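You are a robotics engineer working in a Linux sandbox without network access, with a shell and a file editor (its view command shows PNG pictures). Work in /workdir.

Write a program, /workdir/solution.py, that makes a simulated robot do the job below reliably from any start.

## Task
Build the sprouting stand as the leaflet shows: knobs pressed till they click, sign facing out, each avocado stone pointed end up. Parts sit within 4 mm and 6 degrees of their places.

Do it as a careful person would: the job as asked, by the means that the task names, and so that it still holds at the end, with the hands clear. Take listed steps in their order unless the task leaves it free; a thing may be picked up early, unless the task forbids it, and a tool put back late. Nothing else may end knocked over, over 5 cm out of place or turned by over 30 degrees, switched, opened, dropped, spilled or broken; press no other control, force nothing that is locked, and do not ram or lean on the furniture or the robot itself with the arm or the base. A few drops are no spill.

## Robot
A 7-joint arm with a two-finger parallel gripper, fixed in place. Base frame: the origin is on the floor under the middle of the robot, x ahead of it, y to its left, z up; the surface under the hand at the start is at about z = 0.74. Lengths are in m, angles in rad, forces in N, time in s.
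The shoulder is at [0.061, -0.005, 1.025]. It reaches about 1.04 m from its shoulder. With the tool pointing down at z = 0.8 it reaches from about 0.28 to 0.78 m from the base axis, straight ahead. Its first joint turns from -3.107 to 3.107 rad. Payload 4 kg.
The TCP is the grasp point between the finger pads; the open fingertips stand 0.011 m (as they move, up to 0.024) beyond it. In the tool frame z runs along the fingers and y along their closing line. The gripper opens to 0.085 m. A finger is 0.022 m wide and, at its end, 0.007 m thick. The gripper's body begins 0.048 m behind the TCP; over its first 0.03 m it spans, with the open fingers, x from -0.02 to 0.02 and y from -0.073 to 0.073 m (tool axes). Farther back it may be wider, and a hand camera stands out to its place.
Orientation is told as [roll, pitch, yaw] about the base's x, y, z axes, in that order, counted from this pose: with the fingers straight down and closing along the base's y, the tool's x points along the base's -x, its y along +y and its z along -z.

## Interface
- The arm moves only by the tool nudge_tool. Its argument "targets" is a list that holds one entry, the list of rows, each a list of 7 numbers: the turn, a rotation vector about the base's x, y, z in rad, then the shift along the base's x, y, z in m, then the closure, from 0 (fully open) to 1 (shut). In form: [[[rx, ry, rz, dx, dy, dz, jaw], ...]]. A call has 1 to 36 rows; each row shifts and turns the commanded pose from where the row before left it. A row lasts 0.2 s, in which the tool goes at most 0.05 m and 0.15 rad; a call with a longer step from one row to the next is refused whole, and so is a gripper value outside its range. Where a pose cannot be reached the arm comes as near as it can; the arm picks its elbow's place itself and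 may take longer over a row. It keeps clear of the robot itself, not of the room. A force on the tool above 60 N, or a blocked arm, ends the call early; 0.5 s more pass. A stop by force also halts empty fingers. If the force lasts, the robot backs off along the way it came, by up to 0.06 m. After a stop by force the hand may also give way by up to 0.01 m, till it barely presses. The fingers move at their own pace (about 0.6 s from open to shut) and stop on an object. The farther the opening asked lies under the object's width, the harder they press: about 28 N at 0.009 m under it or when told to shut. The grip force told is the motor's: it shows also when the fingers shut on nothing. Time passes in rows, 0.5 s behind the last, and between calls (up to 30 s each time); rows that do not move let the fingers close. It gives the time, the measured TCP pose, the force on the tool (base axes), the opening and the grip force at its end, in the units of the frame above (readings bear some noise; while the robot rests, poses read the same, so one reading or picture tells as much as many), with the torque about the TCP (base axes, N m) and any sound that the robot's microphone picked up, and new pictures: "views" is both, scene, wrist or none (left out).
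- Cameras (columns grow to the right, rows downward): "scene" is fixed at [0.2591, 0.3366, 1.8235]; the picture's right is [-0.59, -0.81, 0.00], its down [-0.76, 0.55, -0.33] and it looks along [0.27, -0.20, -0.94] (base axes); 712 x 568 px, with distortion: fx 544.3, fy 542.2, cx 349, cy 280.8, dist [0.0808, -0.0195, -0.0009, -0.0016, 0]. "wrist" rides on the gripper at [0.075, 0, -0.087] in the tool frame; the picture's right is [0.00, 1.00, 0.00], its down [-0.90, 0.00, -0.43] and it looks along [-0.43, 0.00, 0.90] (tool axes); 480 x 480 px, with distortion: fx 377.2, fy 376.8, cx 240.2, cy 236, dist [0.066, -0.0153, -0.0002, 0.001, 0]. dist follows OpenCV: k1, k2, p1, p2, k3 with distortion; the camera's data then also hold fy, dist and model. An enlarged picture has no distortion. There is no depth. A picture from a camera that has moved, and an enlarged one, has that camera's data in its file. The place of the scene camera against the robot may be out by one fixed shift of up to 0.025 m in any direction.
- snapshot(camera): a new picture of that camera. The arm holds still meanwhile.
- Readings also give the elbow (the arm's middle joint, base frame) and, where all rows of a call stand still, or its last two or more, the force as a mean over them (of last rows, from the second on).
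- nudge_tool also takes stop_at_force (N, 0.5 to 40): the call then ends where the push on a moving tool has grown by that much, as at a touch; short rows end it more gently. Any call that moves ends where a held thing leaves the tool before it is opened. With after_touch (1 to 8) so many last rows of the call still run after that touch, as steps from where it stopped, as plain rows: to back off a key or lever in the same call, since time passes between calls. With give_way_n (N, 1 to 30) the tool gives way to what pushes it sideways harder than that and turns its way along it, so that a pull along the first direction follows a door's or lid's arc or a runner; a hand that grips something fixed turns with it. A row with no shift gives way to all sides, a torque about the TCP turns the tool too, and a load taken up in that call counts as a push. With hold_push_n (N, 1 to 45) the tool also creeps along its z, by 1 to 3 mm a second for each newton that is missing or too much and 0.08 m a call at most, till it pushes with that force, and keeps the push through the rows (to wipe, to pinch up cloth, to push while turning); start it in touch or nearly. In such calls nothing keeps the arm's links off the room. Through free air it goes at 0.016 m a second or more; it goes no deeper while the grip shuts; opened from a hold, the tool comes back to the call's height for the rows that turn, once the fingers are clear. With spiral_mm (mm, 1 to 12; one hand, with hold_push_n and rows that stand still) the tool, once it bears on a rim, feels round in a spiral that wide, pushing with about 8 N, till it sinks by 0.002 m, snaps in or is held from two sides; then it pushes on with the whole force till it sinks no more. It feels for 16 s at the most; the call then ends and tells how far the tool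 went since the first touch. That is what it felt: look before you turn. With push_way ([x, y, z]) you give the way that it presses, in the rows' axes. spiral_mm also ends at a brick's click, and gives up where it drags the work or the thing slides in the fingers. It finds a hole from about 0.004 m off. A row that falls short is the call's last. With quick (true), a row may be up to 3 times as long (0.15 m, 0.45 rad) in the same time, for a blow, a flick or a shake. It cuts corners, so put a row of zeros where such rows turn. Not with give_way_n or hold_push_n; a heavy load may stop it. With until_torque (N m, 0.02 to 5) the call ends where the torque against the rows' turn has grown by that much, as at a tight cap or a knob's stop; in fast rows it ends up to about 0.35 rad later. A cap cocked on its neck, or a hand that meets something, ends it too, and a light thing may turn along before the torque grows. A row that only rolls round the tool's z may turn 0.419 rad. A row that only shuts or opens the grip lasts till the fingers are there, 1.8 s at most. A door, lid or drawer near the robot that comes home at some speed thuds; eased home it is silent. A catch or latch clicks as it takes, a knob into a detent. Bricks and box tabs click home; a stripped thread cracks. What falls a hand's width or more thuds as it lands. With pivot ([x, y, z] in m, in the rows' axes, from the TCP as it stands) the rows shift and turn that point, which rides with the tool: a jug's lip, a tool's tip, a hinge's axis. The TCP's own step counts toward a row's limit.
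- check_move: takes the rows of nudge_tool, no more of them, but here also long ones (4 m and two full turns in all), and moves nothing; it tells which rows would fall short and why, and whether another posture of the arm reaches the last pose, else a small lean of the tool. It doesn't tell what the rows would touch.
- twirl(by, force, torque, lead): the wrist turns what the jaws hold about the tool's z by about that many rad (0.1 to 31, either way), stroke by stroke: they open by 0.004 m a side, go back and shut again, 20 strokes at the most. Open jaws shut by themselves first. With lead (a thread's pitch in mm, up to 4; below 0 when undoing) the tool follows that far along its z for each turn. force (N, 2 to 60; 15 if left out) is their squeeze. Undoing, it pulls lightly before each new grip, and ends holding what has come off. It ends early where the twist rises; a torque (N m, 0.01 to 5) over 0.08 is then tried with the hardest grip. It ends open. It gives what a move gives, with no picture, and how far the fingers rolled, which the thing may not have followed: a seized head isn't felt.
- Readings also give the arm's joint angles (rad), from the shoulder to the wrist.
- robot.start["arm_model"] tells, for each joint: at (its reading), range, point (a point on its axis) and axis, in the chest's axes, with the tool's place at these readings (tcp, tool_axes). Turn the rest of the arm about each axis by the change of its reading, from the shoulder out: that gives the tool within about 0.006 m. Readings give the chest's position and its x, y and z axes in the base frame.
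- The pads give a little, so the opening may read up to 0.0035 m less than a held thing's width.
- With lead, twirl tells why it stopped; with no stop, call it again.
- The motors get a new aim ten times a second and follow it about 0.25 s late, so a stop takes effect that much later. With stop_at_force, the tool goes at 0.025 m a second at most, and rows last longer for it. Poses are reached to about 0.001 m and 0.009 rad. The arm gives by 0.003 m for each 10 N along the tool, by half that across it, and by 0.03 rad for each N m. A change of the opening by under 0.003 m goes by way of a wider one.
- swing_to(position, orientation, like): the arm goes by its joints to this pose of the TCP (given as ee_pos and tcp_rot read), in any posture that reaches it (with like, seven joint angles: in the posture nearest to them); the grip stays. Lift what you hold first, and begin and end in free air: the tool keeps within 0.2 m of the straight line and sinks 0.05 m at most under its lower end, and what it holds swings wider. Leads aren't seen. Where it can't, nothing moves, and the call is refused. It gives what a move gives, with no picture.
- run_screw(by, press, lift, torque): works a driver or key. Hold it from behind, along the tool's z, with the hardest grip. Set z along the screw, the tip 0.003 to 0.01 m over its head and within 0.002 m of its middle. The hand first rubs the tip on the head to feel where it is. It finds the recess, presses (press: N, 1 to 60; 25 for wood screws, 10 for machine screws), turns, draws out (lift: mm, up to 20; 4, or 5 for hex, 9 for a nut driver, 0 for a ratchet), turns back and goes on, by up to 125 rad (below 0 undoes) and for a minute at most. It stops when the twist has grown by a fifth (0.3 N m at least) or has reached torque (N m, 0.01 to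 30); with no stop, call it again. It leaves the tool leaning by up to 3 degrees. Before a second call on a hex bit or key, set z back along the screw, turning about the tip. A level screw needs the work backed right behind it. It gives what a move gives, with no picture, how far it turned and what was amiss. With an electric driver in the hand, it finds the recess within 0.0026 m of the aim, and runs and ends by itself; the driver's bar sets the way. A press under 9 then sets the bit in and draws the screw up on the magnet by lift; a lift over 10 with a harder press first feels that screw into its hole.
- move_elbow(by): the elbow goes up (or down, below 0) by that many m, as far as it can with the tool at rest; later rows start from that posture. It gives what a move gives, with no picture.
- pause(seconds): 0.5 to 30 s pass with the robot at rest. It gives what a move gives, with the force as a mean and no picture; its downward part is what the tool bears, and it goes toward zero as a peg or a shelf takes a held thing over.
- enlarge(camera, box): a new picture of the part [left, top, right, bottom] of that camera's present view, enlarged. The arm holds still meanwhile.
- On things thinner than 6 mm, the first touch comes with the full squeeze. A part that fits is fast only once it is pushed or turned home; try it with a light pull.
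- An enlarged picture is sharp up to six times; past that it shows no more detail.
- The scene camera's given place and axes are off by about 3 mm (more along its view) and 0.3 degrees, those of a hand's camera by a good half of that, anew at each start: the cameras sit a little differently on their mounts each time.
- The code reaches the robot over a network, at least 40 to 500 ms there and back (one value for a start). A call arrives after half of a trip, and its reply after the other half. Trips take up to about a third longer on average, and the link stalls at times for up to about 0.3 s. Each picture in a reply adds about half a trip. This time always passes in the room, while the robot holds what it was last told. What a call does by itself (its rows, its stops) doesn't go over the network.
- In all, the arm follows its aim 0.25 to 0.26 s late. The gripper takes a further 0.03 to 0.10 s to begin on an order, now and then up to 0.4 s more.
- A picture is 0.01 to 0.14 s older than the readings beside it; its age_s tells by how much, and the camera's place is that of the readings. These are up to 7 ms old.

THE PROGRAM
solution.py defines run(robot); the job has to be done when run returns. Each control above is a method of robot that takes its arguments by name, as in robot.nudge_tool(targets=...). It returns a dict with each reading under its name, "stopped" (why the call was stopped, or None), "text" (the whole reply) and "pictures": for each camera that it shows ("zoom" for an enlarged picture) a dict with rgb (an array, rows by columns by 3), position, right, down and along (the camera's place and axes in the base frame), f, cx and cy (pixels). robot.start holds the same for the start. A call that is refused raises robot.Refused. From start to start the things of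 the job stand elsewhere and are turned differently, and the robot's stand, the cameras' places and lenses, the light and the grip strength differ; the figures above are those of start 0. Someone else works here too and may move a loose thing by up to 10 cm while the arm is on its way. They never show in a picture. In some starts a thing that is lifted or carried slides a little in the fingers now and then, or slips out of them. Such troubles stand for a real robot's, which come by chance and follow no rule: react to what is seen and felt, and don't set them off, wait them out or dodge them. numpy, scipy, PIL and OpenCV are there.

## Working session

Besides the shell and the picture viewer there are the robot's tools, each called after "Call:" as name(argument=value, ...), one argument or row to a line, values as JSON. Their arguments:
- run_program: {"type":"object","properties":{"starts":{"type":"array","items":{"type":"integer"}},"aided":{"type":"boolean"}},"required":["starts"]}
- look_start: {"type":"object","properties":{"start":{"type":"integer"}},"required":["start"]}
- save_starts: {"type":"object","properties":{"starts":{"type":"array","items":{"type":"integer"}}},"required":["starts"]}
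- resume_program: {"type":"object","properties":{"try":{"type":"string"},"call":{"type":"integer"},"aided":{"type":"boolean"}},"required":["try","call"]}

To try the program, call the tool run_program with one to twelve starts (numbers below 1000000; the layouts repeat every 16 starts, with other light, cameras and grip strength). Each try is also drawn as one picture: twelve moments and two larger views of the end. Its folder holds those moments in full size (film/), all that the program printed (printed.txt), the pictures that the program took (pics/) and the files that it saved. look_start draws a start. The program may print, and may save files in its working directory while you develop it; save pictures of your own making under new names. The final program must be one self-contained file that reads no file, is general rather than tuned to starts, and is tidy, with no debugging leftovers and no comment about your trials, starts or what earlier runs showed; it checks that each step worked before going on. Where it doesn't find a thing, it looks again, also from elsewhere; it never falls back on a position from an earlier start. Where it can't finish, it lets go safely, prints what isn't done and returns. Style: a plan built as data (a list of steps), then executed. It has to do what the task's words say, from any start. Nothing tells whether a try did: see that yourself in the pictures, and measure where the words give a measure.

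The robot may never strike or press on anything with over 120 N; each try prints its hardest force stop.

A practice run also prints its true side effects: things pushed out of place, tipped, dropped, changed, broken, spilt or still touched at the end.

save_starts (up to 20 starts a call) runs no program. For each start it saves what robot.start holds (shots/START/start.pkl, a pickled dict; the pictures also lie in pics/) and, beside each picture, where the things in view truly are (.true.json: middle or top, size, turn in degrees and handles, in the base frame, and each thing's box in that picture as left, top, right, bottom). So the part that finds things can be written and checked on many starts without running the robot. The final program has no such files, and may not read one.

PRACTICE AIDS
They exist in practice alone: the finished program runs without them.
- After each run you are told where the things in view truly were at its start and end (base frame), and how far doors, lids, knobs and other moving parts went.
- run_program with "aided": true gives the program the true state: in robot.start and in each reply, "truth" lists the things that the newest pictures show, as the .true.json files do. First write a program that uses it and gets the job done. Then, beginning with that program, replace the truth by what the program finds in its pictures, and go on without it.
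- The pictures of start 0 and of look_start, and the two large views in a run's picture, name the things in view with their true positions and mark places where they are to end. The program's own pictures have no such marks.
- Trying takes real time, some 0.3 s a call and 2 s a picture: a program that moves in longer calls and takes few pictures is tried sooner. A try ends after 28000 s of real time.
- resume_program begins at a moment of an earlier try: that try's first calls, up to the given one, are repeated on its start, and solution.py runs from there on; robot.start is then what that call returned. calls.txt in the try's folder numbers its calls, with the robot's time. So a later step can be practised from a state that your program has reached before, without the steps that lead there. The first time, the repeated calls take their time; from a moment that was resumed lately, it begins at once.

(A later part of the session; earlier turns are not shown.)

```bash
cd /workdir; cat src/f_find.py src/g_world.py
```

```text
# ---------------------------------------------------------------- finding parts

WORK_AREA = np.array([[0.15, -0.42], [1.02, 0.82]])
FIXTURE_HEIGHT = 14 * MM
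LANDINGS = np.array([0, 14, 30, 90, 122]) * MM  # the tops of table, fixtures, base, deck and seated beakers
LYING = {"board": [about_y(np.pi / 2)], "sign": [turn([np.pi / 2, 0, 0])], "knob": [about_y(120 * DEG), about_y(88 * DEG)],
         "beaker": [about_y(np.pi / 2)], "collar": [about_y(62 * DEG), about_y(np.pi / 2)],
         "stone": [about_y(116 * DEG)]}


def yawed(shape, rotations):
    """These rotations at all headings, in steps that suit the shape's size."""
    count = int(np.clip(shape.radius / (1.1 * MM), 12, 90))
    return [about_z(yaw) @ rotation for rotation in rotations
            for yaw in np.arange(1 if shape.round and abs(rotation[2, 2]) > 0.999 else count) * 2 * np.pi / count]


def attitudes(kind, tier):
    """Rotations and heights over the table to try: as laid out (tier 0), fallen flat (1), fallen anyhow (2)."""
    shape = SHAPES[kind]
    if tier == 0:
        levels = {"board": [5], "sign": [5], "deck": [2, 13], "stone": [0, 4]}.get(kind, [0])
        rotations = yawed(shape, [np.eye(3)])
        return rotations[:len(rotations) if kind in ("base", "rack") else (len(rotations) + 1) // 2], np.array(levels) * MM
    flat = [np.eye(3)] + LYING.get(kind, []) + [about_y(np.pi)] * shape.round
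    if tier == 1:
        return yawed(shape, flat), LANDINGS
    if shape.round:
        return yawed(shape, [about_y(angle * DEG) for angle in range(0, 181, 18)]), LANDINGS
    tilts = [turn(np.eye(3)[axis] * angle * DEG) for axis in (0, 1) for angle in (-72, -54, -36, -18, 18, 36, 54, 72)]
    tilts = tilts[1:7] + [about_y(angle * DEG) for angle in (-18, -9, 9, 18)] if kind == "deck" else tilts
    return yawed(shape, [tilt @ flat[-1] for tilt in tilts]), LANDINGS[:3]


def mask_share(masks, points, views):
    """For sets of points (last axis but one), the share of their sightings that lie in the views' masks."""
    hits = sightings = 0
    for mask, view in zip(masks, views):
        cells = view.cells(view.project(points))
        hits, sightings = hits + mask[cells].sum(axis=-1), sightings + view.free[cells].sum(axis=-1)
    return hits / np.maximum(sightings, 0.6 * points.shape[-2])


def colour_share(kind, points, views):
    return mask_share([view.coloured(kind) for view in views], points, views)


def edge_share(part, shifts, views):
    """How well the edges of the part, shifted by each of these, meet edges in the pictures."""
    total, weight = np.zeros(len(shifts)), np.zeros(len(shifts))
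    for view in views:
        spacing = max(part.shape.radius / 6, 3 * MM)
        points, tangents = part.shape.edges(apply(inverse(part.place), view.eye[:3, 3]), spacing)
        points, tangents = apply(part.place, points), tangents @ part.place[:3, :3].T
        way = view.project(points + MM * tangents) - view.project(points)
        sizes = np.minimum(np.linalg.norm(way, axis=1) * view.pixel_size(part.middle) / MM, 1)
        bins = np.round(np.arctan2(way[:, 0], -way[:, 1]) * 8 / np.pi).astype(int) % 8
        rows, columns = view.cells(view.project(points + shifts[:, None]))
        total += view.edge_maps[bins, rows, columns] @ sizes / (sizes.sum() + 1e-6)
        weight += view.free[rows, columns] @ sizes / (sizes.sum() + 1e-6)
    return total / (weight + 0.5)


def table_area(views, table):
    """The work area, cut down to the table between its front edge and the wall."""
    grid = np.mgrid[0.1:WORK_AREA[1, 0] + 0.05:0.005, -0.3:0.6:0.01, table:table + 1].reshape(3, -1, 90).transpose(1, 2, 0)
    on_table = grid[colour_share("table", grid, views) > 0.2, 0, 0]
    return np.array([[on_table.min() + 0.01, WORK_AREA[0, 1]], [on_table.max() - 0.025, WORK_AREA[1, 1]]])


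def best_shifts(part, shifts, views):
    """The part at those of the shifts that suit the pictures best, as (score, part)."""
    found = []
    for count, least in ((5, 0.25), (20, 0.45)):
        scores = colour_share(part.kind, apply(part.place, part.shape.inside[:count]) + shifts[:, None], views)
        shifts, scores = shifts[scores > least], scores[scores > least] * (0.1 if part.shape.clear else 0.5)
    if len(shifts):
        middle = shifts.mean(axis=0)
        scores = scores + edge_share(Part(part.kind, shifted(part.place, middle)), shifts - middle, views)
        for _ in range(3):
            best = scores.argmax()
            found.append((scores[best], Part(part.kind, shifted(part.place, shifts[best]))))
            scores[np.linalg.norm((shifts - shifts[best]) * [1, 1, 1.6], axis=1) < 0.02] = -1
    return found


def guesses(kind, views, world, tier, where):
    """The best coarse matches over these cells of the world, as (score, part), the best first."""
    shape, found, cells = SHAPES[kind], [], world.grid[where]
    rotations, levels = attitudes(kind, tier)
    step = 4 * MM if shape.radius < 0.08 else 7 * MM
    around = np.mgrid[-1:2, -1:2, 0:1].reshape(3, -1).T * min(shape.size[:2].max() / 2.5, 0.026)
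    tile = np.mgrid[-0.07:0.0699:step, -0.07:0.0699:step, 0:1].reshape(3, -1).T
    footing = world.footing(shape.radius)
    for corner in product(*(np.arange(ends.min(), ends.max(), 0.14) for ends in cells.T if len(ends))):
        centre = np.array([*np.add(corner, 0.07), world.table])
        seeing = [view for view in views if view.shows(centre + tile[::37]).mean() > 0.15]
        seeing = sorted(seeing, key=lambda view: -view.shows(centre + tile[::37]).mean())[:4]
        spots = np.vstack([tile[(where & (footing > level))[world.cells(centre + tile)]] + UP * level for level in levels])
        if seeing:
            spots = spots[np.any([colour_share(kind, centre + spots[:, None] + around + UP * height, seeing) > 0.06
                                  for height in (0.005, shape.middle[2])], axis=0)]
        for rotation in rotations if seeing and len(spots) else ():
            place = pose(centre - rotation @ shape.middle, rotation)
            found += best_shifts(Part(kind, raised(place, world.table - apply(place, shape.hull)[:, 2].min())), spots, seeing)
    return sorted(found, key=lambda guess: -guess[0])


def overlap(part, other, share=0.08):
    """Whether more than this share of the part would be inside the other."""
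    if length(part.middle - other.middle) > part.shape.radius + other.shape.radius:
        return False
    if part.kind == other.kind and length(part.middle - other.middle) < 0.8 * part.shape.size.min():
        return True
    if other.shape.clear and abs((part.middle - other.middle) @ other.axis) > 0.4 * other.shape.size[2]:
        return False
    return (other.distance(apply(part.place, part.shape.inside)) < -2.5 * MM).mean() > share


def colour_match(part, views, others):
    """The share of what the pictures show of the part that has its colour; a half if they show none of it."""
    points = apply(part.place, part.shape.inside)
    hits = [view.coloured(part.kind)[view.cells(view.project(points))][unhidden(points, view, others)] for view in views]
    return np.concatenate([*hits, [0.5] * 10]).mean()


def belief(part, views, others):
    """How well the pictures bear out the part, by edges and colour."""
    return support(part, views, others) * min(1.0, colour_match(part, views, others) / 0.5)


def search(kind, views, world, others, tier, where):
    """Fitted candidates that leave the known parts their room, as (belief, part), the best first."""
    tried, results = [], []
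    for score, guess in guesses(kind, views, world, tier, where):
        near = [other for other in tried if length(other.middle - guess.middle) < 0.015]
        if (len(near) >= (2, 8, 12)[tier] or any(overlap(guess, other, 0.35) for other in others)
                or any(length(turn_of(other.place[:3, :3].T @ guess.place[:3, :3])) < 0.3 for other in near)):
            continue
        if len(tried) >= (12, 30, 40)[tier] or score < 0.12:
            break
        tried.append(guess)
        seeing = [view for view in views if view.shows(apply(guess.place, guess.shape.inside)).mean() > 0.3]
        motions = LOOSE if tier or kind == "deck" else UPRIGHT if kind == "stone" else ON_TABLE
        part = fit(guess, seeing, motions, others, (7, 5, 3, 2, 1.5))
        if world.area[0, 0] + 0.01 < part.middle[0] < world.area[1, 0]:
            results.append((belief(part, seeing, others), part))
    kept = []
    for share, part in sorted(results, key=lambda result: -result[0]):
        if not any(overlap(part, other) for other in [*others, *(other for _, other in kept)]):
            kept.append((share, part))
    return kept


# ---------------------------------------------------------------- the room

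CELL = 5 * MM


def surface(blocks, spacing):
    """Points on the faces of these boxes."""
    points = []
    for block in blocks:
        axes = [np.linspace(-1, 1, 2 + int(2 * half / spacing)) for half in block.half]
        grid = np.stack(np.meshgrid(*axes), axis=-1).reshape(-1, 3)
        points.append(block.middle + block.half * grid[np.abs(grid).max(axis=1) == 1])
    return np.vstack(points)


@lru_cache(None)
def hand_points(opening):
    fingers = finger_blocks(opening)
    return np.vstack([surface(fingers[:4], 6 * MM), surface(fingers[4:], 13 * MM), surface(HAND_BLOCKS, 20 * MM)])


def disc(radius):
    size = 2 * int(round(radius / CELL)) + 1
    return cv2.getStructuringElement(cv2.MORPH_ELLIPSE, (size, size))


def leeway(room):
    """For each cell, how far it is from the nearest one that is taken; below 0 in those."""
    return (ndimage.distance_transform_edt(room) - ndimage.distance_transform_edt(~room) + ~room - 0.5) * CELL


def filled(canvas, corners, value):
    """The canvas with the convex hull of these (column, row) corners painted on it."""
    return cv2.fillConvexPoly(canvas, cv2.convexHull(np.int32(np.round(np.clip(corners, -1e4, 1e4)))), float(value))


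class World:
    """The parts that are known, and a height map of all else that stands on the table."""

    def __init__(self):
        self.table, self.area, self.parts = 0.74, WORK_AREA, []
        self.grid = np.stack(np.meshgrid(*(np.arange(*ends, CELL) for ends in WORK_AREA.T), indexing="ij"), axis=-1)
        self.clutter = np.zeros(self.grid.shape[:2], np.float32)
        self.bare = self.gaps = None

    def of(self, kind):
        return [part for part in self.parts if part.kind == kind]

    def but(self, *parts):
        return [part for part in self.parts if part not in parts]

    @property
    def base(self):
        return self.of("base")[0]

    @property
    def seated(self):
        return [part for part in self.parts if part.step]

    def cells(self, points):
        indices = np.clip((points[..., :2] - WORK_AREA[0]) / CELL + 0.5, 0, np.array(self.clutter.shape) - 1)
        return indices[..., 0].astype(int), indices[..., 1].astype(int)

    def around(self, point=UP, reach=np.inf):
        """The cells of the table within this reach of the point."""
        return ((np.abs(self.grid - point[:2]) < reach) & (self.grid > self.area[0]) & (self.grid < self.area[1])).all(axis=-1)

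    def changed(self, views, earlier):
        """The cells over which the pictures show news: no known part, and not what earlier ones from these poses show."""
        masks = [view.changed_since(old, self.table) & ~self.explained(view, SHAPES) for view, old in zip(views, earlier)]
        shares = [mask_share(masks, self.at_height(level + 0.008)[:, :, None], views) * (self.footing(0.02) > level)
                  for level in LANDINGS]
        return (cv2.dilate(np.max(shares, axis=0), disc(0.015)) > 0.6) & self.around()

    def footing(self, reach):
        """For each cell, the greatest height at which a part that reaches so far could find something to lie on."""
        firm = [part for part in self.parts if part.step or not part.shape.round]
        return cv2.dilate(self.heights(firm), disc(reach)) + FIXTURE_HEIGHT + 2 * MM

    def at_height(self, height):
        return np.dstack([self.grid, np.full(self.clutter.shape, self.table + height)])

    def heights(self, parts):
        heights = np.zeros_like(self.clutter)
        for part in sorted(parts, key=lambda part: part.top):
            filled(heights, (part.hull[:, 1::-1] - WORK_AREA[0, ::-1]) / CELL, part.top - self.table)
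        return heights

    def explained(self, view, kinds):
        """The pixels that show a known part of these kinds."""
        mask = np.zeros(view.free.shape, bool)
        for part in self.parts:
            if part.kind in kinds and view.shows(apply(part.place, part.shape.inside)).any():
                mask |= view.coloured(part.kind) & (filled(np.zeros(mask.shape), view.project(part.hull), 1) > 0)
        return mask

    def map_clutter(self, views):
        """Carves away all room that the pictures look through; the rest is parts or clutter."""
        low, high = ([ndimage.minimum_filter(view.coloured("table") | self.explained(view, kinds), 5) for view in views]
                     for kinds in ((), ("base", "deck", "rack")))
        standing = self.grid[..., 0] > self.area[0, 0] + 0.015
        heights = np.zeros_like(self.clutter)
        for height in np.arange(CELL, 0.3, CELL):
            points, masks = self.at_height(height - CELL / 2)[standing], low if height < 0.03 else high
            standing[standing] = ~np.any([m[v.cells(v.project(points))] for m, v in zip(masks, views)], axis=0)
            heights[standing] = height
        self.bare = (heights == 0) & (self.grid[..., 0] > self.area[0, 0] + 0.015)
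        tan = cv2.dilate(np.uint8(colour_share("rack", self.at_height(0.012)[:, :, None], views) > 0.45), disc(0.01))
        tan = ndimage.binary_closing(tan, disc(0.02)) & (cv2.dilate(heights, disc(0.02)) < 0.2)
        heights[tan] = np.minimum(heights[tan], FIXTURE_HEIGHT)
        explained = cv2.dilate(self.heights(self.parts), disc(0.01)) > 0
        heights[explained] = 0
        labels, count = ndimage.label(heights > 0)
        apart = ndimage.distance_transform_edt(~explained) * CELL
        slivers = np.r_[False, ndimage.maximum(apart, labels, np.arange(1, count + 1)) < 0.012][labels]
        self.clutter = heights * ~slivers
        room = np.arange(CELL / 2, 0.36, CELL) > self.clutter[..., None]
        self.gaps = leeway(room)

    def skyline(self, margin, tallest=np.inf):
        """The height that keeps this margin over the parts, and over all clutter that is no taller than this."""
        heights = np.maximum(self.clutter * (self.clutter <= tallest), self.heights(self.parts))
        return self.table + margin + cv2.dilate(heights, disc(margin))

    def headroom(self, tool, points, skyline):
        """How far these points, which ride with the tool, stay over the skyline."""
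        points = apply(tool, points)
        return (points[:, 2] - skyline[self.cells(points)]).min()

    def floor(self, part, *ignored):
        """The lowest height that fingertips may reach round the part."""
        angles = np.arange(16) * np.pi / 8
        ring = (min(part.shape.size[:2].max(), 0.06) / 2 + 0.005) * np.c_[np.cos(angles), np.sin(angles), 0 * angles]
        levels = np.arange(self.table, part.top, MM / 2)
        points = (part.middle + ring)[:, None] * [1, 1, 0] + levels[:, None] * UP
        taken = np.any([other.distance(points) < 0 for other in self.but(part, *ignored)], axis=0)
        return max(self.table + 0.8 * MM, np.median((taken * levels).max(axis=1)) + 2 * MM)

    def crowding(self, points, way_out, ignored):
        """The cost of having these points of the hand there and of getting them there; infinite if they hit."""
        voxels = (points - [*WORK_AREA[0], self.table + CELL / 2]) / CELL
        gap = ndimage.map_coordinates(self.gaps, voxels.T, order=1, mode="nearest").min()
        cost = 1.5 * max(0.0, 1 - gap / 0.018) ** 2
        for part in self.but(ignored):
            near = points[(np.linalg.norm(points[:, :2] - part.middle[:2], axis=1) < part.shape.radius + 0.012)
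                          & (points[:, 2] < part.top + 0.012)]
            if len(near):
                aside = part.distance(near + np.array([0, 0.008, 0.02, 0.04])[:, None, None] * way_out).min()
                cost += np.inf if aside < 0 else max(0.0, 1 - aside / 0.008) ** 2
        return cost

    def free_spots(self, near, ignored):
        """A few places on the table with room to set a part down."""
        room = ndimage.distance_transform_edt(self.bare & (self.heights(self.but(ignored)) == 0)) * CELL
        merit = (np.minimum(room, 0.09) - 0.06 * np.linalg.norm(self.grid - near[:2], axis=-1)
                 - 0.5 * np.maximum(np.abs(np.linalg.norm(self.grid, axis=-1) - 0.56) - 0.07, 0)
                 - (room < min(ignored.shape.radius + 0.01, 0.07)))
        spots = []
        for _ in range(3):
            spots.append(np.r_[self.grid[np.unravel_index(merit.argmax(), merit.shape)], self.table])
            merit[np.linalg.norm(self.grid - spots[-1][:2], axis=-1) < 0.1] -= 0.5
        return spots
```

```bash
cd /workdir; cat src/h_grasp.py src/i_pilot.py
```

```text
# ---------------------------------------------------------------- choosing grasps

@dataclass(frozen=True)
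class Grip:
    """Pads this far apart, between two heights at this x of the part (all in mm), closing along its y as turned
    about its z and tipped about its x (degrees). With roll, the hand is tipped against the faces that it pinches.
    The fingers stay over the part's shoulder."""
    width: float
    heights: tuple
    turn: float = 0.0
    tip: float = 0.0
    roll: float = 0.0
    x: float = 0.0
    shoulder: float = -np.inf
    cost: float = 0.0

    @property
    def centre(self):
        return np.array([self.x, 0, np.mean(self.heights)]) * MM

    def axes(self, lean):
        return turn([(self.tip + self.roll) * DEG, 0, 0]) @ tool_axes(self.turn * DEG, lean)

    def contacts(self):
        """For each pad, the line that it should cover, from the grip's centre."""
        lines = [[(0, side * self.width / 2, z - np.mean(self.heights)) for z in np.linspace(*self.heights, 7)]
                 for side in (-1, 1)]
        return np.array(lines) @ (turn([self.tip * DEG, 0, 0]) @ about_z(self.turn * DEG)).T * MM

    def opening(self, spare):
        return min((self.width + spare) * MM, FULL_OPENING)


def slantwise(kind):
    """Grips for a part that is nearly a ball, closing along any line through its middle or just beside it."""
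    shape = SHAPES[kind]
    middle = shape.middle[2] / MM
    return [Grip(np.ptp(shape.hull @ turn([tip * DEG, 0, 0])[:, 1]) / MM - 1, (middle - 1, middle + 1), tip=tip, x=x,
                 cost=1 + abs(x) / 8) for tip in range(-60, 91, 30) for x in (0, -5, 5)]


GRIPS = {
    "board": [Grip(55.8, (50, 68)), Grip(9.8, (50, 68), 90, cost=0.5)],
    "sign": [Grip(80, (40, 56), turn) for turn in (90, 270)] + [Grip(4, (40, 56), turn, cost=0.7) for turn in (0, 180)],
    "deck": [Grip(58, (2, 6), roll=roll, x=x, cost=(roll / 18) ** 2 + (x / 60) ** 2)
             for roll in (0, -8, 8, -16, 16) for x in (0, -36, 36, -72, 72)],
    "knob": [Grip(22, (8, 15))],
    "beaker": [Grip(44, (72, 88))],
    "collar": [Grip(54, (10, 20))],
    "stone": [Grip(38, (17, 22))],
}
RESCUE_GRIPS = {  # good enough to take a fallen part to a free place
    "board": [Grip(55.8, (z, z + 16), cost=0.5) for z in (4, 27)] + [Grip(7.8, (79, 87), shoulder=72, cost=1)],
    "sign": [Grip(80, (z, z + 16), turn, cost=0.5) for z in (2, 21) for turn in (90, 270)]
    + [Grip(58, (27.5, 30.5), tip=tip, x=x) for tip in (-90, 90) for x in (0, -26, 26)],
    "beaker": [Grip(44, (z, z + 16), cost=0.5) for z in (8, 38)],
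    "knob": slantwise("knob"),
    "stone": slantwise("stone"),
}
SPARE_BEFORE, SPARE_AFTER, SQUEEZE = 16, 8, -12
LEANS = np.array([0, *(side * angle for angle in (5, 10, 15, 20, *range(26, 180, 6)) for side in (-1, 1))]) * DEG
HAND_CORNERS = np.vstack([block.corners() for block in HAND_BLOCKS])
WORST_COST, REGRASP_COST = 12.0, 1.0
STONE_PIVOT = 19 * MM * UP


@dataclass
class Move:
    """A part, to be held with the tool at hold (in the part's frame) and taken from start to goal."""
    cost: float
    part: Part = None
    grip: Grip = None
    hold: np.ndarray = None
    start: np.ndarray = None
    goal: np.ndarray = None


def alike(kind, place):
    """All places that look the same as this one."""
    count = 24 if SHAPES[kind].round else 1 if kind == "sign" else 2
    return [place @ pose(rotation=about_z(2 * np.pi * n / count)) for n in range(count)]


def way_out(tool):
    """Up, as nearly as the pads allow."""
    return unit(UP - tool[2, 1] * tool[:3, 1])


@lru_cache(None)
def best_hold(kind, grip, lean, *floors):
    """The hold that covers the grip best with the fingertips over the floors, and its cost.

    A floor is its normal in the tool's axes and how far the grip's centre is above it.
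    """
    axes = grip.axes(lean)
    tips = np.mgrid[-16:17:2, 0:1, -10:24:0.5].reshape(3, -1).T * MM
    corners = tips[:, None] + np.array(list(product((-11, 11), (-grip.width / 2 - 7, grip.width / 2 + 7), [0]))) * MM
    inward = tips[:, None, None] - grip.contacts() @ axes
    depth = np.minimum(inward[..., 2], PAD_HALF_WIDTH - np.abs(inward[..., 0]))
    cover = np.sqrt(np.clip(depth / (6 * MM), 0, 1)).mean(axis=2).min(axis=1)
    costs = 2 * (1 - cover) + 10 * np.abs(tips[:, 0]) + 3 * np.abs(tips[:, 2])
    costs[depth.max(axis=2).min(axis=1) < 0.5 * MM] = np.inf
    for floor in (*floors, (*axes[2], grip.centre[2] - grip.shoulder * MM)):
        costs[(corners @ floor[:3]).min(axis=1) + floor[3] < 0] = np.inf
    hold = pose(grip.centre + axes @ (tips[costs.argmin()] - UP * fingertip(grip.opening(-1))), axes)
    palm = apply(hold, surface(HAND_BLOCKS, 10 * MM))
    return (costs.min() + grip.cost if SHAPES[kind].distance(palm).min() > 4 * MM else np.inf), hold


@lru_cache(None)
def rough_holds(*grips):
    """For each grip and lean, about where the tool is in the part's frame."""
    return np.array([[pose(grip.centre - 0.008 * axes[:, 2], axes) for axes in map(grip.axes, LEANS)] for grip in grips])


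class Station:
    """A place of a part, and the cost of each way to hold it there. A way indexes grips, leans and places alike.

    At first the costs reckon with the arm alone; the hold and the room round the hand are added when they matter.
    """

    def __init__(self, planner, part, place, grips, spare):
        self.planner, self.part, self.grips, self.spare = planner, part, grips, spare
        self.places = np.array(alike(part.kind, place))
        self.level = planner.world.floor(Part(part.kind, place), part)
        tools = self.places @ rough_holds(*grips)[:, :, None]
        self.ups, self.strains = tools[..., 2, :3].round(3), planner.awkwardness(tools)
        self.costs = self.strains + np.array([grip.cost / 2 for grip in grips])[:, None, None]
        self.refined = np.zeros(self.costs.shape, bool)

    def floor(self, way):
        return (*self.ups[way], round(apply(self.places[way[2]], self.grips[way[0]].centre)[2] - self.level, 4))

    def cost(self, way, hold):
        opening = self.grips[way[0]].opening(self.spare)
        return self.strains[way] + self.planner.crowding(self.places[way[2]] @ hold, opening, self.part)

    def refine(self, way):
        """Works out this station's share of the cost in full; returns whether that was still to do."""
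        if self.refined[way]:
            return False
        extra, hold = best_hold(self.part.kind, self.grips[way[0]], LEANS[way[1]], self.floor(way))
        self.costs[way] = extra / 2 + self.cost(way, hold) if extra < np.inf else np.inf
        self.refined[way] = True
        return True

    def carry_to(self, goal, bound):
        """The cheapest single move from here to the other station, if there is one below the bound."""
        best, shared = Move(bound), min(len(self.grips), len(goal.grips))
        least = self.costs[:shared].min(axis=2) + goal.costs[:shared].min(axis=2)
        while least.min() < min(best.cost, WORST_COST):
            index = np.unravel_index(least.argmin(), least.shape)
            pick, put = ((*index, station.costs[index].argmin()) for station in (self, goal))
            if self.refine(pick) or goal.refine(put):
                least[index] = self.costs[index].min() + goal.costs[index].min()
                continue
            least[index], grip = np.inf, self.grips[index[0]]
            cost, hold = best_hold(self.part.kind, grip, LEANS[index[1]], self.floor(pick), goal.floor(put))
            cost += self.cost(pick, hold) + goal.cost(put, hold)
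            if cost < min(best.cost, WORST_COST):
                best = Move(cost, self.part, grip, hold, self.places[pick[2]], goal.places[put[2]])
        return best

    def way_to(self, goal, rests, moves, bound):
        """The first of at most so many moves to the other station by way of rests, with the cost of them all."""
        best = self.carry_to(goal, bound)
        for rest in rests() if moves > 1 and best.cost > 3 else ():
            first = self.carry_to(rest, best.cost - REGRASP_COST)
            if first.part:
                later = rest.way_to(goal, rests, moves - 1, best.cost - REGRASP_COST - first.cost)
                if later.part:
                    best = replace(first, cost=first.cost + REGRASP_COST + later.cost)
        return best


class Planner:
    """Finds how to take a part to its seat: in one move, or by way of rests."""

    def __init__(self, arm, world):
        self.arm, self.world = arm, world
        self.failed_grasps = []

    def awkwardness(self, tools):
        """The cost of having the arm at a pose, or at each of an array of poses."""
        dip, roll, lean = (np.clip(-tools[..., 2, axis], -1, 1) for axis in range(3))
        dip, roll, lean = np.arcsin(np.maximum(dip, 0)), np.arcsin(np.abs(roll)), np.arccos(lean)
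        over_table = (tools[..., 2, :3] @ HAND_CORNERS.T).min(axis=-1) + tools[..., 2, 3] - self.world.table
        cost = (1.2 * lean ** 2 + 0.4 * lean + 6 * roll ** 2 + 3 * dip ** 4 + np.maximum(0, 1 - over_table / 0.025) ** 2
                + self.arm.strain(tools) + self.arm.strain(pose(0.08 * UP) @ tools))
        return np.where((lean < 70 * DEG) & (roll < 40 * DEG) & (dip < 45 * DEG) & (over_table > 0.005), cost, np.inf)

    def crowding(self, tool, opening, part):
        """The cost of what is near the hand at this pose, or seems to be because a grasp like it has failed."""
        marks = np.array([[0, -0.03, 0], [0, 0.03, 0], [0, 0, -0.04]])
        apart = [min(np.abs(apply(old, marks * [1, side, 1]) - apply(tool, marks)).max() for side in (-1, 1))
                 for old in self.failed_grasps]
        return (self.world.crowding(apply(tool, hand_points(opening)), way_out(tool), part)
                + 2 * np.exp(-(np.array(apart) / 0.015) ** 2).sum())

    def rests(self, part, seat):
        """Places in which the part would stay put: on the table or, for a stone, aslant in its collar."""
        shape = part.shape
        for tilt, yaw in product((30, 55), range(0, 360, 45)) if part.kind == "stone" else ():
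            yield seat @ pose(STONE_PIVOT, about_z(yaw * DEG) @ about_y(tilt * DEG)) @ pose(-STONE_PIVOT)
        flat = {"sign": [turn([side * np.pi / 2, 0, 0]) for side in (-1, 1)], "deck": [np.eye(3)]}.get(
            part.kind, [np.eye(3), LYING.get(part.kind, [None])[-1]])
        for spot, rotation in product(self.world.free_spots(part.middle, part), flat):
            count = 1 if shape.round and rotation[2, 2] == 1 else 4 if rotation[2, 2] == 1 else 6
            for yaw in np.arange(count) * (np.pi if rotation[2, 2] == 1 else 2 * np.pi) / count:
                place = pose(spot - about_z(yaw) @ rotation @ shape.middle, about_z(yaw) @ rotation)
                yield raised(place, self.world.table - apply(place, shape.hull)[:, 2].min())

    def stations(self, part, seat):
        """Where the part is, where it is to go, and a function that gives the rests that it may stop at."""
        grips = GRIPS[part.kind] + RESCUE_GRIPS.get(part.kind, [])

        @lru_cache(None)
        def rests():
            return [Station(self, part, place, GRIPS[part.kind] if length((place - seat)[:3, 3]) < 0.03 else grips,
                            SPARE_BEFORE) for place in self.rests(part, seat)]

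        return (Station(self, part, part.place, grips, SPARE_BEFORE),
                Station(self, part, seat, GRIPS[part.kind], SPARE_AFTER), rests)

    def to_seat(self, parts, seat):
        """The first move toward having one of the parts in the seat; it has no part if there is none."""
        best, stations = Move(2 * WORST_COST), [self.stations(part, seat) for part in parts]
        for moves, (start, goal, rests) in product((1, 2, 3), stations):
            if moves < 3 or not best.part:
                best = min(best, start.way_to(goal, rests, moves, best.cost), key=lambda move: move.cost)
        return best


# ---------------------------------------------------------------- getting about

HAND_MARGIN, LOAD_MARGIN, TALL = 0.035, 0.02, 0.1


class Pilot:
    """Takes the hand and its load, a part whose place is in the tool's frame, over all that is on the table."""

    def __init__(self, arm, world):
        self.arm, self.world = arm, world
        self.load = None

    def body(self):
        points = [hand_points(round(self.arm.opening, 3))[::3], HAND_CORNERS]
        if self.load:
            points += [self.load.hull, apply(self.load.place, self.load.shape.skin)]
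        return np.vstack(points)

    def skyline(self):
        return self.world.skyline(LOAD_MARGIN if self.load else HAND_MARGIN)

    def travel(self, goal):
        for _ in range(3):
            self.head_for(goal)
            if np.abs(apply(self.arm.tool, HAND_CORNERS) - apply(goal, HAND_CORNERS)).max() < 0.025:
                return
        raise Trouble("the arm did not get there")

    def head_for(self, goal):
        """Goes toward the goal as far as the arm follows."""
        arm, path, step = self.arm, self.course(goal), 0.035 if self.load else 0.048
        if path[0][2, 3] > arm.aim[2, 3] + 0.005:
            arm.glide(path[0], step=step)
        if path[-1][2, 3] > goal[2, 3] + 0.005:
            arm.glide(*path[1:], step=step)
            arm.glide(goal, step=0.025)
        else:
            arm.glide(*path[1:-1], goal, step=step)

    def course(self, goal):
        """Poses from over here to over the goal. A load is drawn back and taken round tall things, if it can be."""
        arm, world, body = self.arm, self.world, self.body()
        room = leeway(world.clutter <= TALL)
        for back in (0, 0.06, 0.12, 0.2) if self.load else ():
            via = shifted(arm.aim, [-back, 0, 0])
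            path = [arm.aim, *(arm.route(arm.aim, via) if back else ()), *arm.route(via, goal)]
            gaps = np.array([room[world.cells(apply(tool, body))].min() for tool in path])
            gone = np.array([length((tool - arm.aim)[:2, 3]) for tool in path])
            if (gaps > np.minimum(0.028, gaps[0] + 0.3 * gone - CELL)).all() and (not back or arm.strain(via) < np.inf):
                return self.clearing(path, world.skyline(LOAD_MARGIN, TALL))
        return self.clearing([arm.aim, *arm.route(arm.aim, goal)], self.skyline())

    def clearing(self, path, skyline):
        """The path, raised where it has to be to clear the skyline. A load is carried low."""
        levels, body = np.array([tool[2, 3] for tool in path]), self.body()
        needs = levels - [self.world.headroom(tool, body, skyline) for tool in path]
        least = np.r_[levels[0], np.full(len(path) - 2, levels.min()), levels[-1]] if self.load else levels
        least = np.maximum(least, ndimage.maximum_filter1d(needs, 3))
        least = np.minimum(np.maximum.accumulate(least), np.maximum.accumulate(least[::-1])[::-1])
        order = np.arange(len(path))
        heights = (least - 0.035 * np.abs(order[:, None] - order)).max(axis=1)
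        return [self.arm.within_reach(raised(tool, rise)) for tool, rise in zip(path, heights - levels)]
```

```bash
cd /workdir; cat src/j_eyes.py
```

```text
# ---------------------------------------------------------------- looking

KIT = {"base": 1, "deck": 1, "rack": 1, "sign": 1, "board": 2, "collar": 3, "stone": 3, "knob": 2, "beaker": 3}
SURE = {"base": 0.38, "deck": 0.38, "rack": 0.4, "sign": 0.3, "board": 0.37, "collar": 0.3, "stone": 0.33,
        "knob": 0.38, "beaker": 0.27}
ROUNDS = [  # rings of (the TCP's distance from the shoulder's axis, twist of the hand, bearings)
    [(0.347, 0, (-30, -5, 20, 45, 70)), (0.657, 0, (66, 50, 34, 18, 2, -14))],
    [(0.61, 50, (-22, -4, 14, 32, 50)), (0.47, -50, (78, 56, 34, 12, -10))],
]
SURVEY_LEVEL = 1.076
RACK_SLOTS = [("sign", -50.1, -90), ("board", 1.7, 0), ("board", 51.7, 0)]


def turned_over(place):
    """The four ways in which the sign can fill this place."""
    middle = SHAPES["sign"].middle
    flips = [np.diag(signs) for signs in ((1.0, 1, 1), (-1.0, -1, 1), (1.0, -1, -1), (-1.0, 1, -1))]
    return [place @ pose(middle - flip @ middle, flip) for flip in flips]


def lettering(sign, views, others):
    """How much chalk the pictures show where this sign has its word: 1 plenty, -1 none, 0 not in sight."""
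    band = apply(sign.place, np.mgrid[-30:31:1.0, -2.1:-2, 40:48:1.0].reshape(3, -1).T * MM)
    board = apply(sign.place, np.mgrid[-36:37:4.0, -2.1:-2, 20:56:4.0].reshape(3, -1).T * MM)
    total = weight = 0.0
    for view in views:
        facing = unit(sign.middle - view.eye[:3, 3]) @ sign.place[:3, 1]
        seen = [points[unhidden(points, view, others)] for points in (band, board)]
        if facing > 0.25 and min(len(seen[0]) / len(band), len(seen[1]) / len(board)) > 0.3:
            chalk, ground = (view.logs[..., 2][view.cells(view.project(points))] for points in seen)
            total += facing * np.clip((chalk.mean() - np.percentile(ground, 20) - 0.25) / 0.15, -1, 1)
            weight += facing
    return total / (weight + 0.1)


def right_way_round(part, views, others):
    """A round part, or the same turned end for end. A beaker's ends differ only by the rings of its foot."""
    def evidence(way):
        if part.kind != "beaker":
            return support(way, views, others)
        return max(support(Part("beaker's foot", shifted(way.place, way.axis * shift * MM)), views, others)
                   for shift in np.arange(-4, 4.5, 0.5))

    return max(part, fit(part.moved(np.r_[0, 0, 0, np.pi * part.place[:3, 0]]), views, LOOSE, others), key=evidence)


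class Eyes:
    """Keeps the world up to date with what the wrist camera shows."""

    def __init__(self, robot, arm, world, pilot):
        self.robot, self.arm, self.world, self.pilot = robot, arm, world, pilot
        self.camera = Camera()
        self.first_views, self.first_places, self.open_ground = [], None, None
        self.mirages = []
        self.at_a_loss = True

    def snap(self):
        return View(self.camera, self.robot.snapshot(camera="wrist")["pictures"]["wrist"], self.arm.tool, self.arm.opening)

    def close_up(self, part, view):
        """An enlarged picture of the part, from where this view was taken."""
        pixels = view.project(part.hull)
        middle, half = (pixels.min(axis=0) + pixels.max(axis=0)) / 2, 0.6 * np.ptp(pixels, axis=0).max()
        box = np.clip([*(middle - half), *(middle + half)], 0, len(view.free))
        picture = self.robot.enlarge(camera="wrist", box=box.round().astype(int).tolist())["pictures"]["zoom"]
        return View(self.camera, picture, view.tool, self.arm.opening)

    def look_over_table(self, rings):
        arm, views = self.arm, []
        poses = [pose([arm.shoulder[0], 0, SURVEY_LEVEL] + about_z(bearing * DEG) @ [radius, 0, 0],
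                      tool_axes((180 + bearing + twist) * DEG, 34 * DEG))
                 for radius, twist, bearings in rings for bearing in bearings]
        arm.jaw = 0.0
        if self.world.gaps is not None:
            self.pilot.travel(poses[0])
        for tool in poses:
            if arm.swing(tool):
                break
        for tool in poses:
            arm.glide(*arm.route(arm.aim, tool))
            views.append(self.snap())
        return views

    def look_around(self, part, count, slants=(30, 45), distance=0.27):
        """Yields pictures of the part from well-spread directions."""
        def likeness(a, b):
            return 2.5 * (a[2] @ b[2]) ** 2 + a[2] @ b[2] + 3 * np.exp(-(angle_between(a[1][:3, 2], b[1][:3, 2]) / 0.5) ** 2)

        options, body, skyline = [], self.pilot.body(), self.pilot.skyline()
        for yaw, slant, side in product(range(0, 360, 15), slants, (-1, 1)):
            axes = tool_axes(yaw * DEG, (17 + side * slant) * DEG)
            sight = axes @ self.camera.mount[:3, :3] @ unit([0, -0.15, 1])
            for away in distance + np.array([0, 0.07, 0.14]):
                tool = pose(part.middle - away * sight - axes @ self.camera.mount[:3, 3], axes)
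                if np.isfinite(self.arm.strain(tool)) and self.world.headroom(tool, body, skyline) > 0:
                    seen = in_sight(apply(part.place, part.shape.inside), tool @ self.camera.mount, self.world.but(part))
                    facing = sight @ part.place[:3, 1] if part.kind == "sign" else 0
                    cost = self.arm.strain(tool) + 8 * away - 3 * seen.mean() - 2 * facing
                    options.append((cost, tool, unit(sight[:2])))
                    break
        taken = []
        for _ in range(count if options else 0):
            taken.append(min(options, key=lambda option: option[0] + sum(likeness(option, old) for old in taken)
                             + 0.02 * len(self.arm.sweep(self.arm.aim, option[1]))))
            self.pilot.travel(taken[-1][1])
            yield self.snap()

    def measure_axis(self, stone):
        """Finds the stone's axis where the planes cross that enlarged pictures show it in; returns the plain pictures."""
        others, views, planes = self.world.but(stone), [], 0.02 * np.eye(3)
        for view in self.look_around(stone, 2, (55, 65), 0.22):
            sight = unit(stone.middle - view.eye[:3, 3])
            side = unit(np.cross(sight, stone.axis))
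            motions = freedom((2, 2, 2), (4, 0, 10), np.c_[side, np.cross(sight, side), sight])
            fitted = fit(stone, [view], motions, others, (8, 5, 3, 2, 1.5))
            fitted = fit(fitted, [self.close_up(fitted, view)], motions, others, (8, 6, 4, 3, 2))
            normal = np.cross(sight, fitted.axis)
            planes += np.outer(normal, normal)
            views.append(view)
        stone.place = stone.moved(np.r_[0, 0, 0, turn_of(aligning(stone.axis, np.linalg.solve(planes, stone.axis)))]).place
        return views

    def get_bearings(self):
        """Finds the base, calibrates the camera on it, and finds the other parts as they are laid out."""
        world = self.world
        for count in (1, 1, 2, 2):
            views = [view for rings in ROUNDS[:count] for view in self.look_over_table(rings)]
            self.camera.balance(views)
            world.area = table_area(views, world.table)
            world.parts = [base for _, base in search("base", views, world, [], 0, world.around())[:1]]
            world.map_clutter(views)
            close = list(self.look_around(world.base, 5, (10, 30), 0.2)) if world.parts else []
            if close and self.calibrate_on_base(views, close):
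                self.first_views = views
                self.find_all(views + close, world.around(), True, [])
                self.first_places = world.heights(world.parts) > 0
                self.open_ground = cv2.erode(world.clutter, disc(0.01)) < 0.03
                return
        raise Trouble("did not find the base")

    def calibrate_on_base(self, views, close):
        """Returns whether the base, the one way round or the other, fits the survey and each close picture."""
        trials = []
        for place in alike("base", self.world.base.place):
            self.camera.mount = NOMINAL_MOUNT
            base = calibrate(self.camera, Part("base", place), views + close)
            shares = [support(base, group, unseen=0.3) for group in (views, *([view] for view in close))]
            trials.append((np.mean(shares), min(shares), base, self.camera.mount))
        _, least, base, mount = max(trials, key=lambda trial: trial[0])
        good = least > 0.55 * SURE["base"]
        self.camera.mount = mount if good else NOMINAL_MOUNT
        if good:
            self.world.parts, self.world.table = [base], base.place[2, 3]
        return good

    def survey(self, hints):
        """Checks the known parts, and finds the others where the table has changed or else anywhere."""
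        world, views = self.world, self.look_over_table(ROUNDS[0])
        self.review(views)
        likely = world.changed(views, self.first_views) & self.open_ground | self.first_places
        self.find_all(views, world.around() if self.at_a_loss else likely, False, hints)

    def find_all(self, views, where, as_laid_out, hints):
        """Finds the missing parts, if need be from more sides, and maps the clutter. Hints are parts that may be there."""
        self.mirages = []
        for rings in (None, *ROUNDS[1:]):
            views = views + (self.look_over_table(rings) if rings else [])
            self.world.map_clutter(views)
            for kind in KIT:
                self.find(kind, views, where, as_laid_out, hints)
            self.at_a_loss = any(self.missing(kind) for kind in KIT if kind != "rack")
            if not self.at_a_loss:
                break
        self.world.map_clutter(views)

    def review(self, views):
        """Forgets the parts that are no longer where they were."""
        world = self.world
        self.relocate(world.base, views)
        for part in world.but(world.base):
            others = world.but(part)
            if part.step:
                there = part.kind not in ("collar", "stone") or colour_match(part, views, others) > 0.25
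            else:
                part.place = fit(part, views, ON_TABLE, others).place
                there = support(part, views, others, unseen=1) > 0.75 * SURE[part.kind]
            if not there:
                world.parts.remove(part)

    def in_rack(self):
        """The parts that the rack's slots may hold."""
        return [Part(kind, rack.place @ pose(np.array([x, 0, 5]) * MM, about_z(yaw * DEG)))
                for rack in self.world.of("rack") for kind, x, yaw in RACK_SLOTS]

    def missing(self, kind):
        return KIT[kind] - len(self.world.of(kind))

    def find(self, kind, views, where, as_laid_out, hints):
        """Adds the missing parts of this kind; doubtful ones only after a closer look."""
        world, found = self.world, []
        for hint in (*hints, *self.in_rack()) if self.missing(kind) else ():
            if hint.kind == kind:
                hint = fit(hint, views, ON_TABLE if as_laid_out else LOOSE, world.parts)
                found.append((support(hint, views, world.parts) + 0.03, hint))
        for tier in range(1 if kind == "rack" else 3):
            if not self.missing(kind):
                return
            found += search(kind, views, world, world.parts, tier, where)
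            plain, looks = as_laid_out and tier == 0, KIT[kind] + 2
            for share, part in sorted(found, key=lambda result: -result[0]):
                if not (self.missing(kind) and looks) or share < (0.5 if plain or tier == 2 else 1.1) * SURE[kind]:
                    break
                if any(overlap(part, other) for other in world.parts + [m for s, m in self.mirages if share < s + 0.08]):
                    continue
                if kind == "rack" or plain and kind not in ("sign", "deck") and share > SURE[kind]:
                    world.parts.append(part)
                elif not self.examine(part, plain):
                    self.mirages.append((share, part))
                    looks -= 1

    def examine(self, guess, plain):
        """Looks closely at a guess and adds the part that is there; returns whether there is one."""
        world, kind = self.world, guess.kind
        views = list(self.look_around(guess, 2 if plain else 3))
        fitted = fit(guess, views, ON_TABLE if plain and kind != "deck" else LOOSE, world.parts)
        found = [(max(belief(fitted, views, world.parts), support(fitted, views, world.parts) - 0.04), fitted)]
        for tier in range(0 if plain and found[0][0] > SURE[kind] else 3):
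            found += [(share - 0.02 * tier, part) for share, part in
                      search(kind, views, world, world.parts, tier, world.around(guess.middle, 0.035))]
        share, part = max(found, key=lambda result: result[0])
        if part.shape.round and not plain:
            part = right_way_round(part, views, world.parts)
        if share > SURE[kind]:
            world.parts.append(part)
            if kind == "sign":
                self.read_sign(part, views)
        return share > SURE[kind]

    def read_sign(self, sign, views):
        """Turns the sign's frame to where the pictures show its lettering; returns how clearly they do."""
        others = self.world.but(sign)
        readings = [(lettering(Part("sign", place), views, others), place) for place in turned_over(sign.place)]
        reading, sign.place = max(readings, key=lambda option: option[0] + 0.1 * option[1][2, 2])
        return reading

    def relocate(self, part, views, others=()):
        """Fits a loose part, or the base with all that is seated on it; returns whether the pictures bear it out."""
        world, kind = self.world, part.kind
        riders = world.seated if kind == "base" else []
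        others = [*world.but(part, *riders), *others]
        motions = freedom((5, 5, 2), (2, 2, 4)) if kind == "deck" else UPRIGHT if kind == "stone" else ON_TABLE

        def weigh(guess, reaches=(8, 5, 3, 2, 1.5)):
            fitted = fit(guess, views, motions, others, reaches, carried(riders, part, guess))
            hue = 1 if kind == "base" else min(1, 0.6 + colour_match(fitted, views, others))
            return hue * support(fitted, views, others, riders=carried(riders, part, fitted)), fitted

        share, best = weigh(part)
        upright = part.axis[2] > 0.9
        if share < SURE[kind]:
            shifts = np.array([(0, 0, 0), (2, 0, 0), (-2, 0, 0), (0, 2, 0), (0, -2, 0)])
            if part.shape.round and not upright:
                rolled = np.outer(range(-36, 37, 6), unit(np.cross(part.axis, UP)))
                shifts = (shifts + rolled[:, None]).reshape(-1, 3)
            rivals = [weigh(Part(kind, shifted(part.place, shift * MM)), (4, 3, 2, 1.5)) for shift in shifts]
            share, best = max((share, best), *rivals, key=lambda result: result[0])
        if share < SURE[kind] and upright and (kind != "base" or len(views) > 1):
            for _, guess in search(kind, views, world, others, 0, world.around(part.middle, 0.13))[:2]:
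                ways = [guess.place @ pose(rotation=about_z(yaw)) for yaw in (0, np.pi)]
                rival = weigh(Part(kind, max(ways, key=lambda place: place[:3, 0] @ part.place[:3, 0])))
                if rival[0] > max(share + 0.1, 0.8 * SURE[kind]):
                    share, best = rival
        if share > 0.7 * SURE[kind]:
            for rider, moved in zip(riders, carried(riders, part, best)):
                rider.place = moved.place
            part.place = best.place
        return share > 0.7 * SURE[kind]

    def confirm(self, part):
        """Measures the part from where the hand is, or else from higher up; returns the picture."""
        for rise in (0, 0.08, 0.1):
            if rise:
                self.arm.go(self.arm.within_reach(raised(self.arm.aim, rise)), rest=2)
            view = self.snap()
            if self.relocate(part, [view], self.measure_load(view)):
                return view
        raise Trouble(f"the {part.kind} is not where it was")

    def measure_load(self, view):
        """Finds how the load lies between the pads; returns it, if there is one, as a part in the room."""
        load = self.pilot.load
        if load is None:
            return []
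        before, closing, up = Part(load.kind, view.tool @ load.place), view.tool[:3, 1], way_out(view.tool)
        axes = np.c_[np.cross(closing, up), closing, up]
        roll, twist = {"board": (0, 1.0), "sign": (0, 0.7), "deck": (1.5, 0.2)}.get(load.kind, (0, 0))
        firm = freedom((0.5, 0.3, 0.7), (roll, 0.2, twist), axes)
        fits = [fit(before, [view], firm, (), (4, 3, 2))]

        def merit(part):
            return support(part, [view]) + 0.08 * (part is fits[0])

        for way, slides in ((axes[:, 0], (0,)), (up, (-4, 0, 4)), (view.tool[:3, 2], (-12, -8, -4, 4, 8, 12))):
            fits += [fit(Part(load.kind, shifted(before.place, way * slide * MM)), [view],
                         np.c_[firm, np.r_[way * 3 * MM, 0, 0, 0]], (), (8, 5, 3, 2)) for slide in slides]
        doubtful = max(map(merit, fits)) < SURE[load.kind] + 0.08
        pads = pose([0, 0, fingertip(self.arm.opening) - 0.008])
        for pitch in (-4, 0, 4) if load.kind == "deck" else range(-15, 16, 5) if doubtful else ():
            pivoted = view.tool @ pads @ pose(rotation=about_y(pitch * DEG)) @ inverse(pads) @ load.place
            fits.append(fit(Part(load.kind, pivoted), [view], freedom((1, 0.3, 3), (roll, 2, twist), axes), (), (10, 6, 4, 2.5)))
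        held = max(fits, key=merit)
        held = held if merit(held) > 0.85 * SURE[load.kind] else before
        load.place = inverse(view.tool) @ held.place
        return [held]
```

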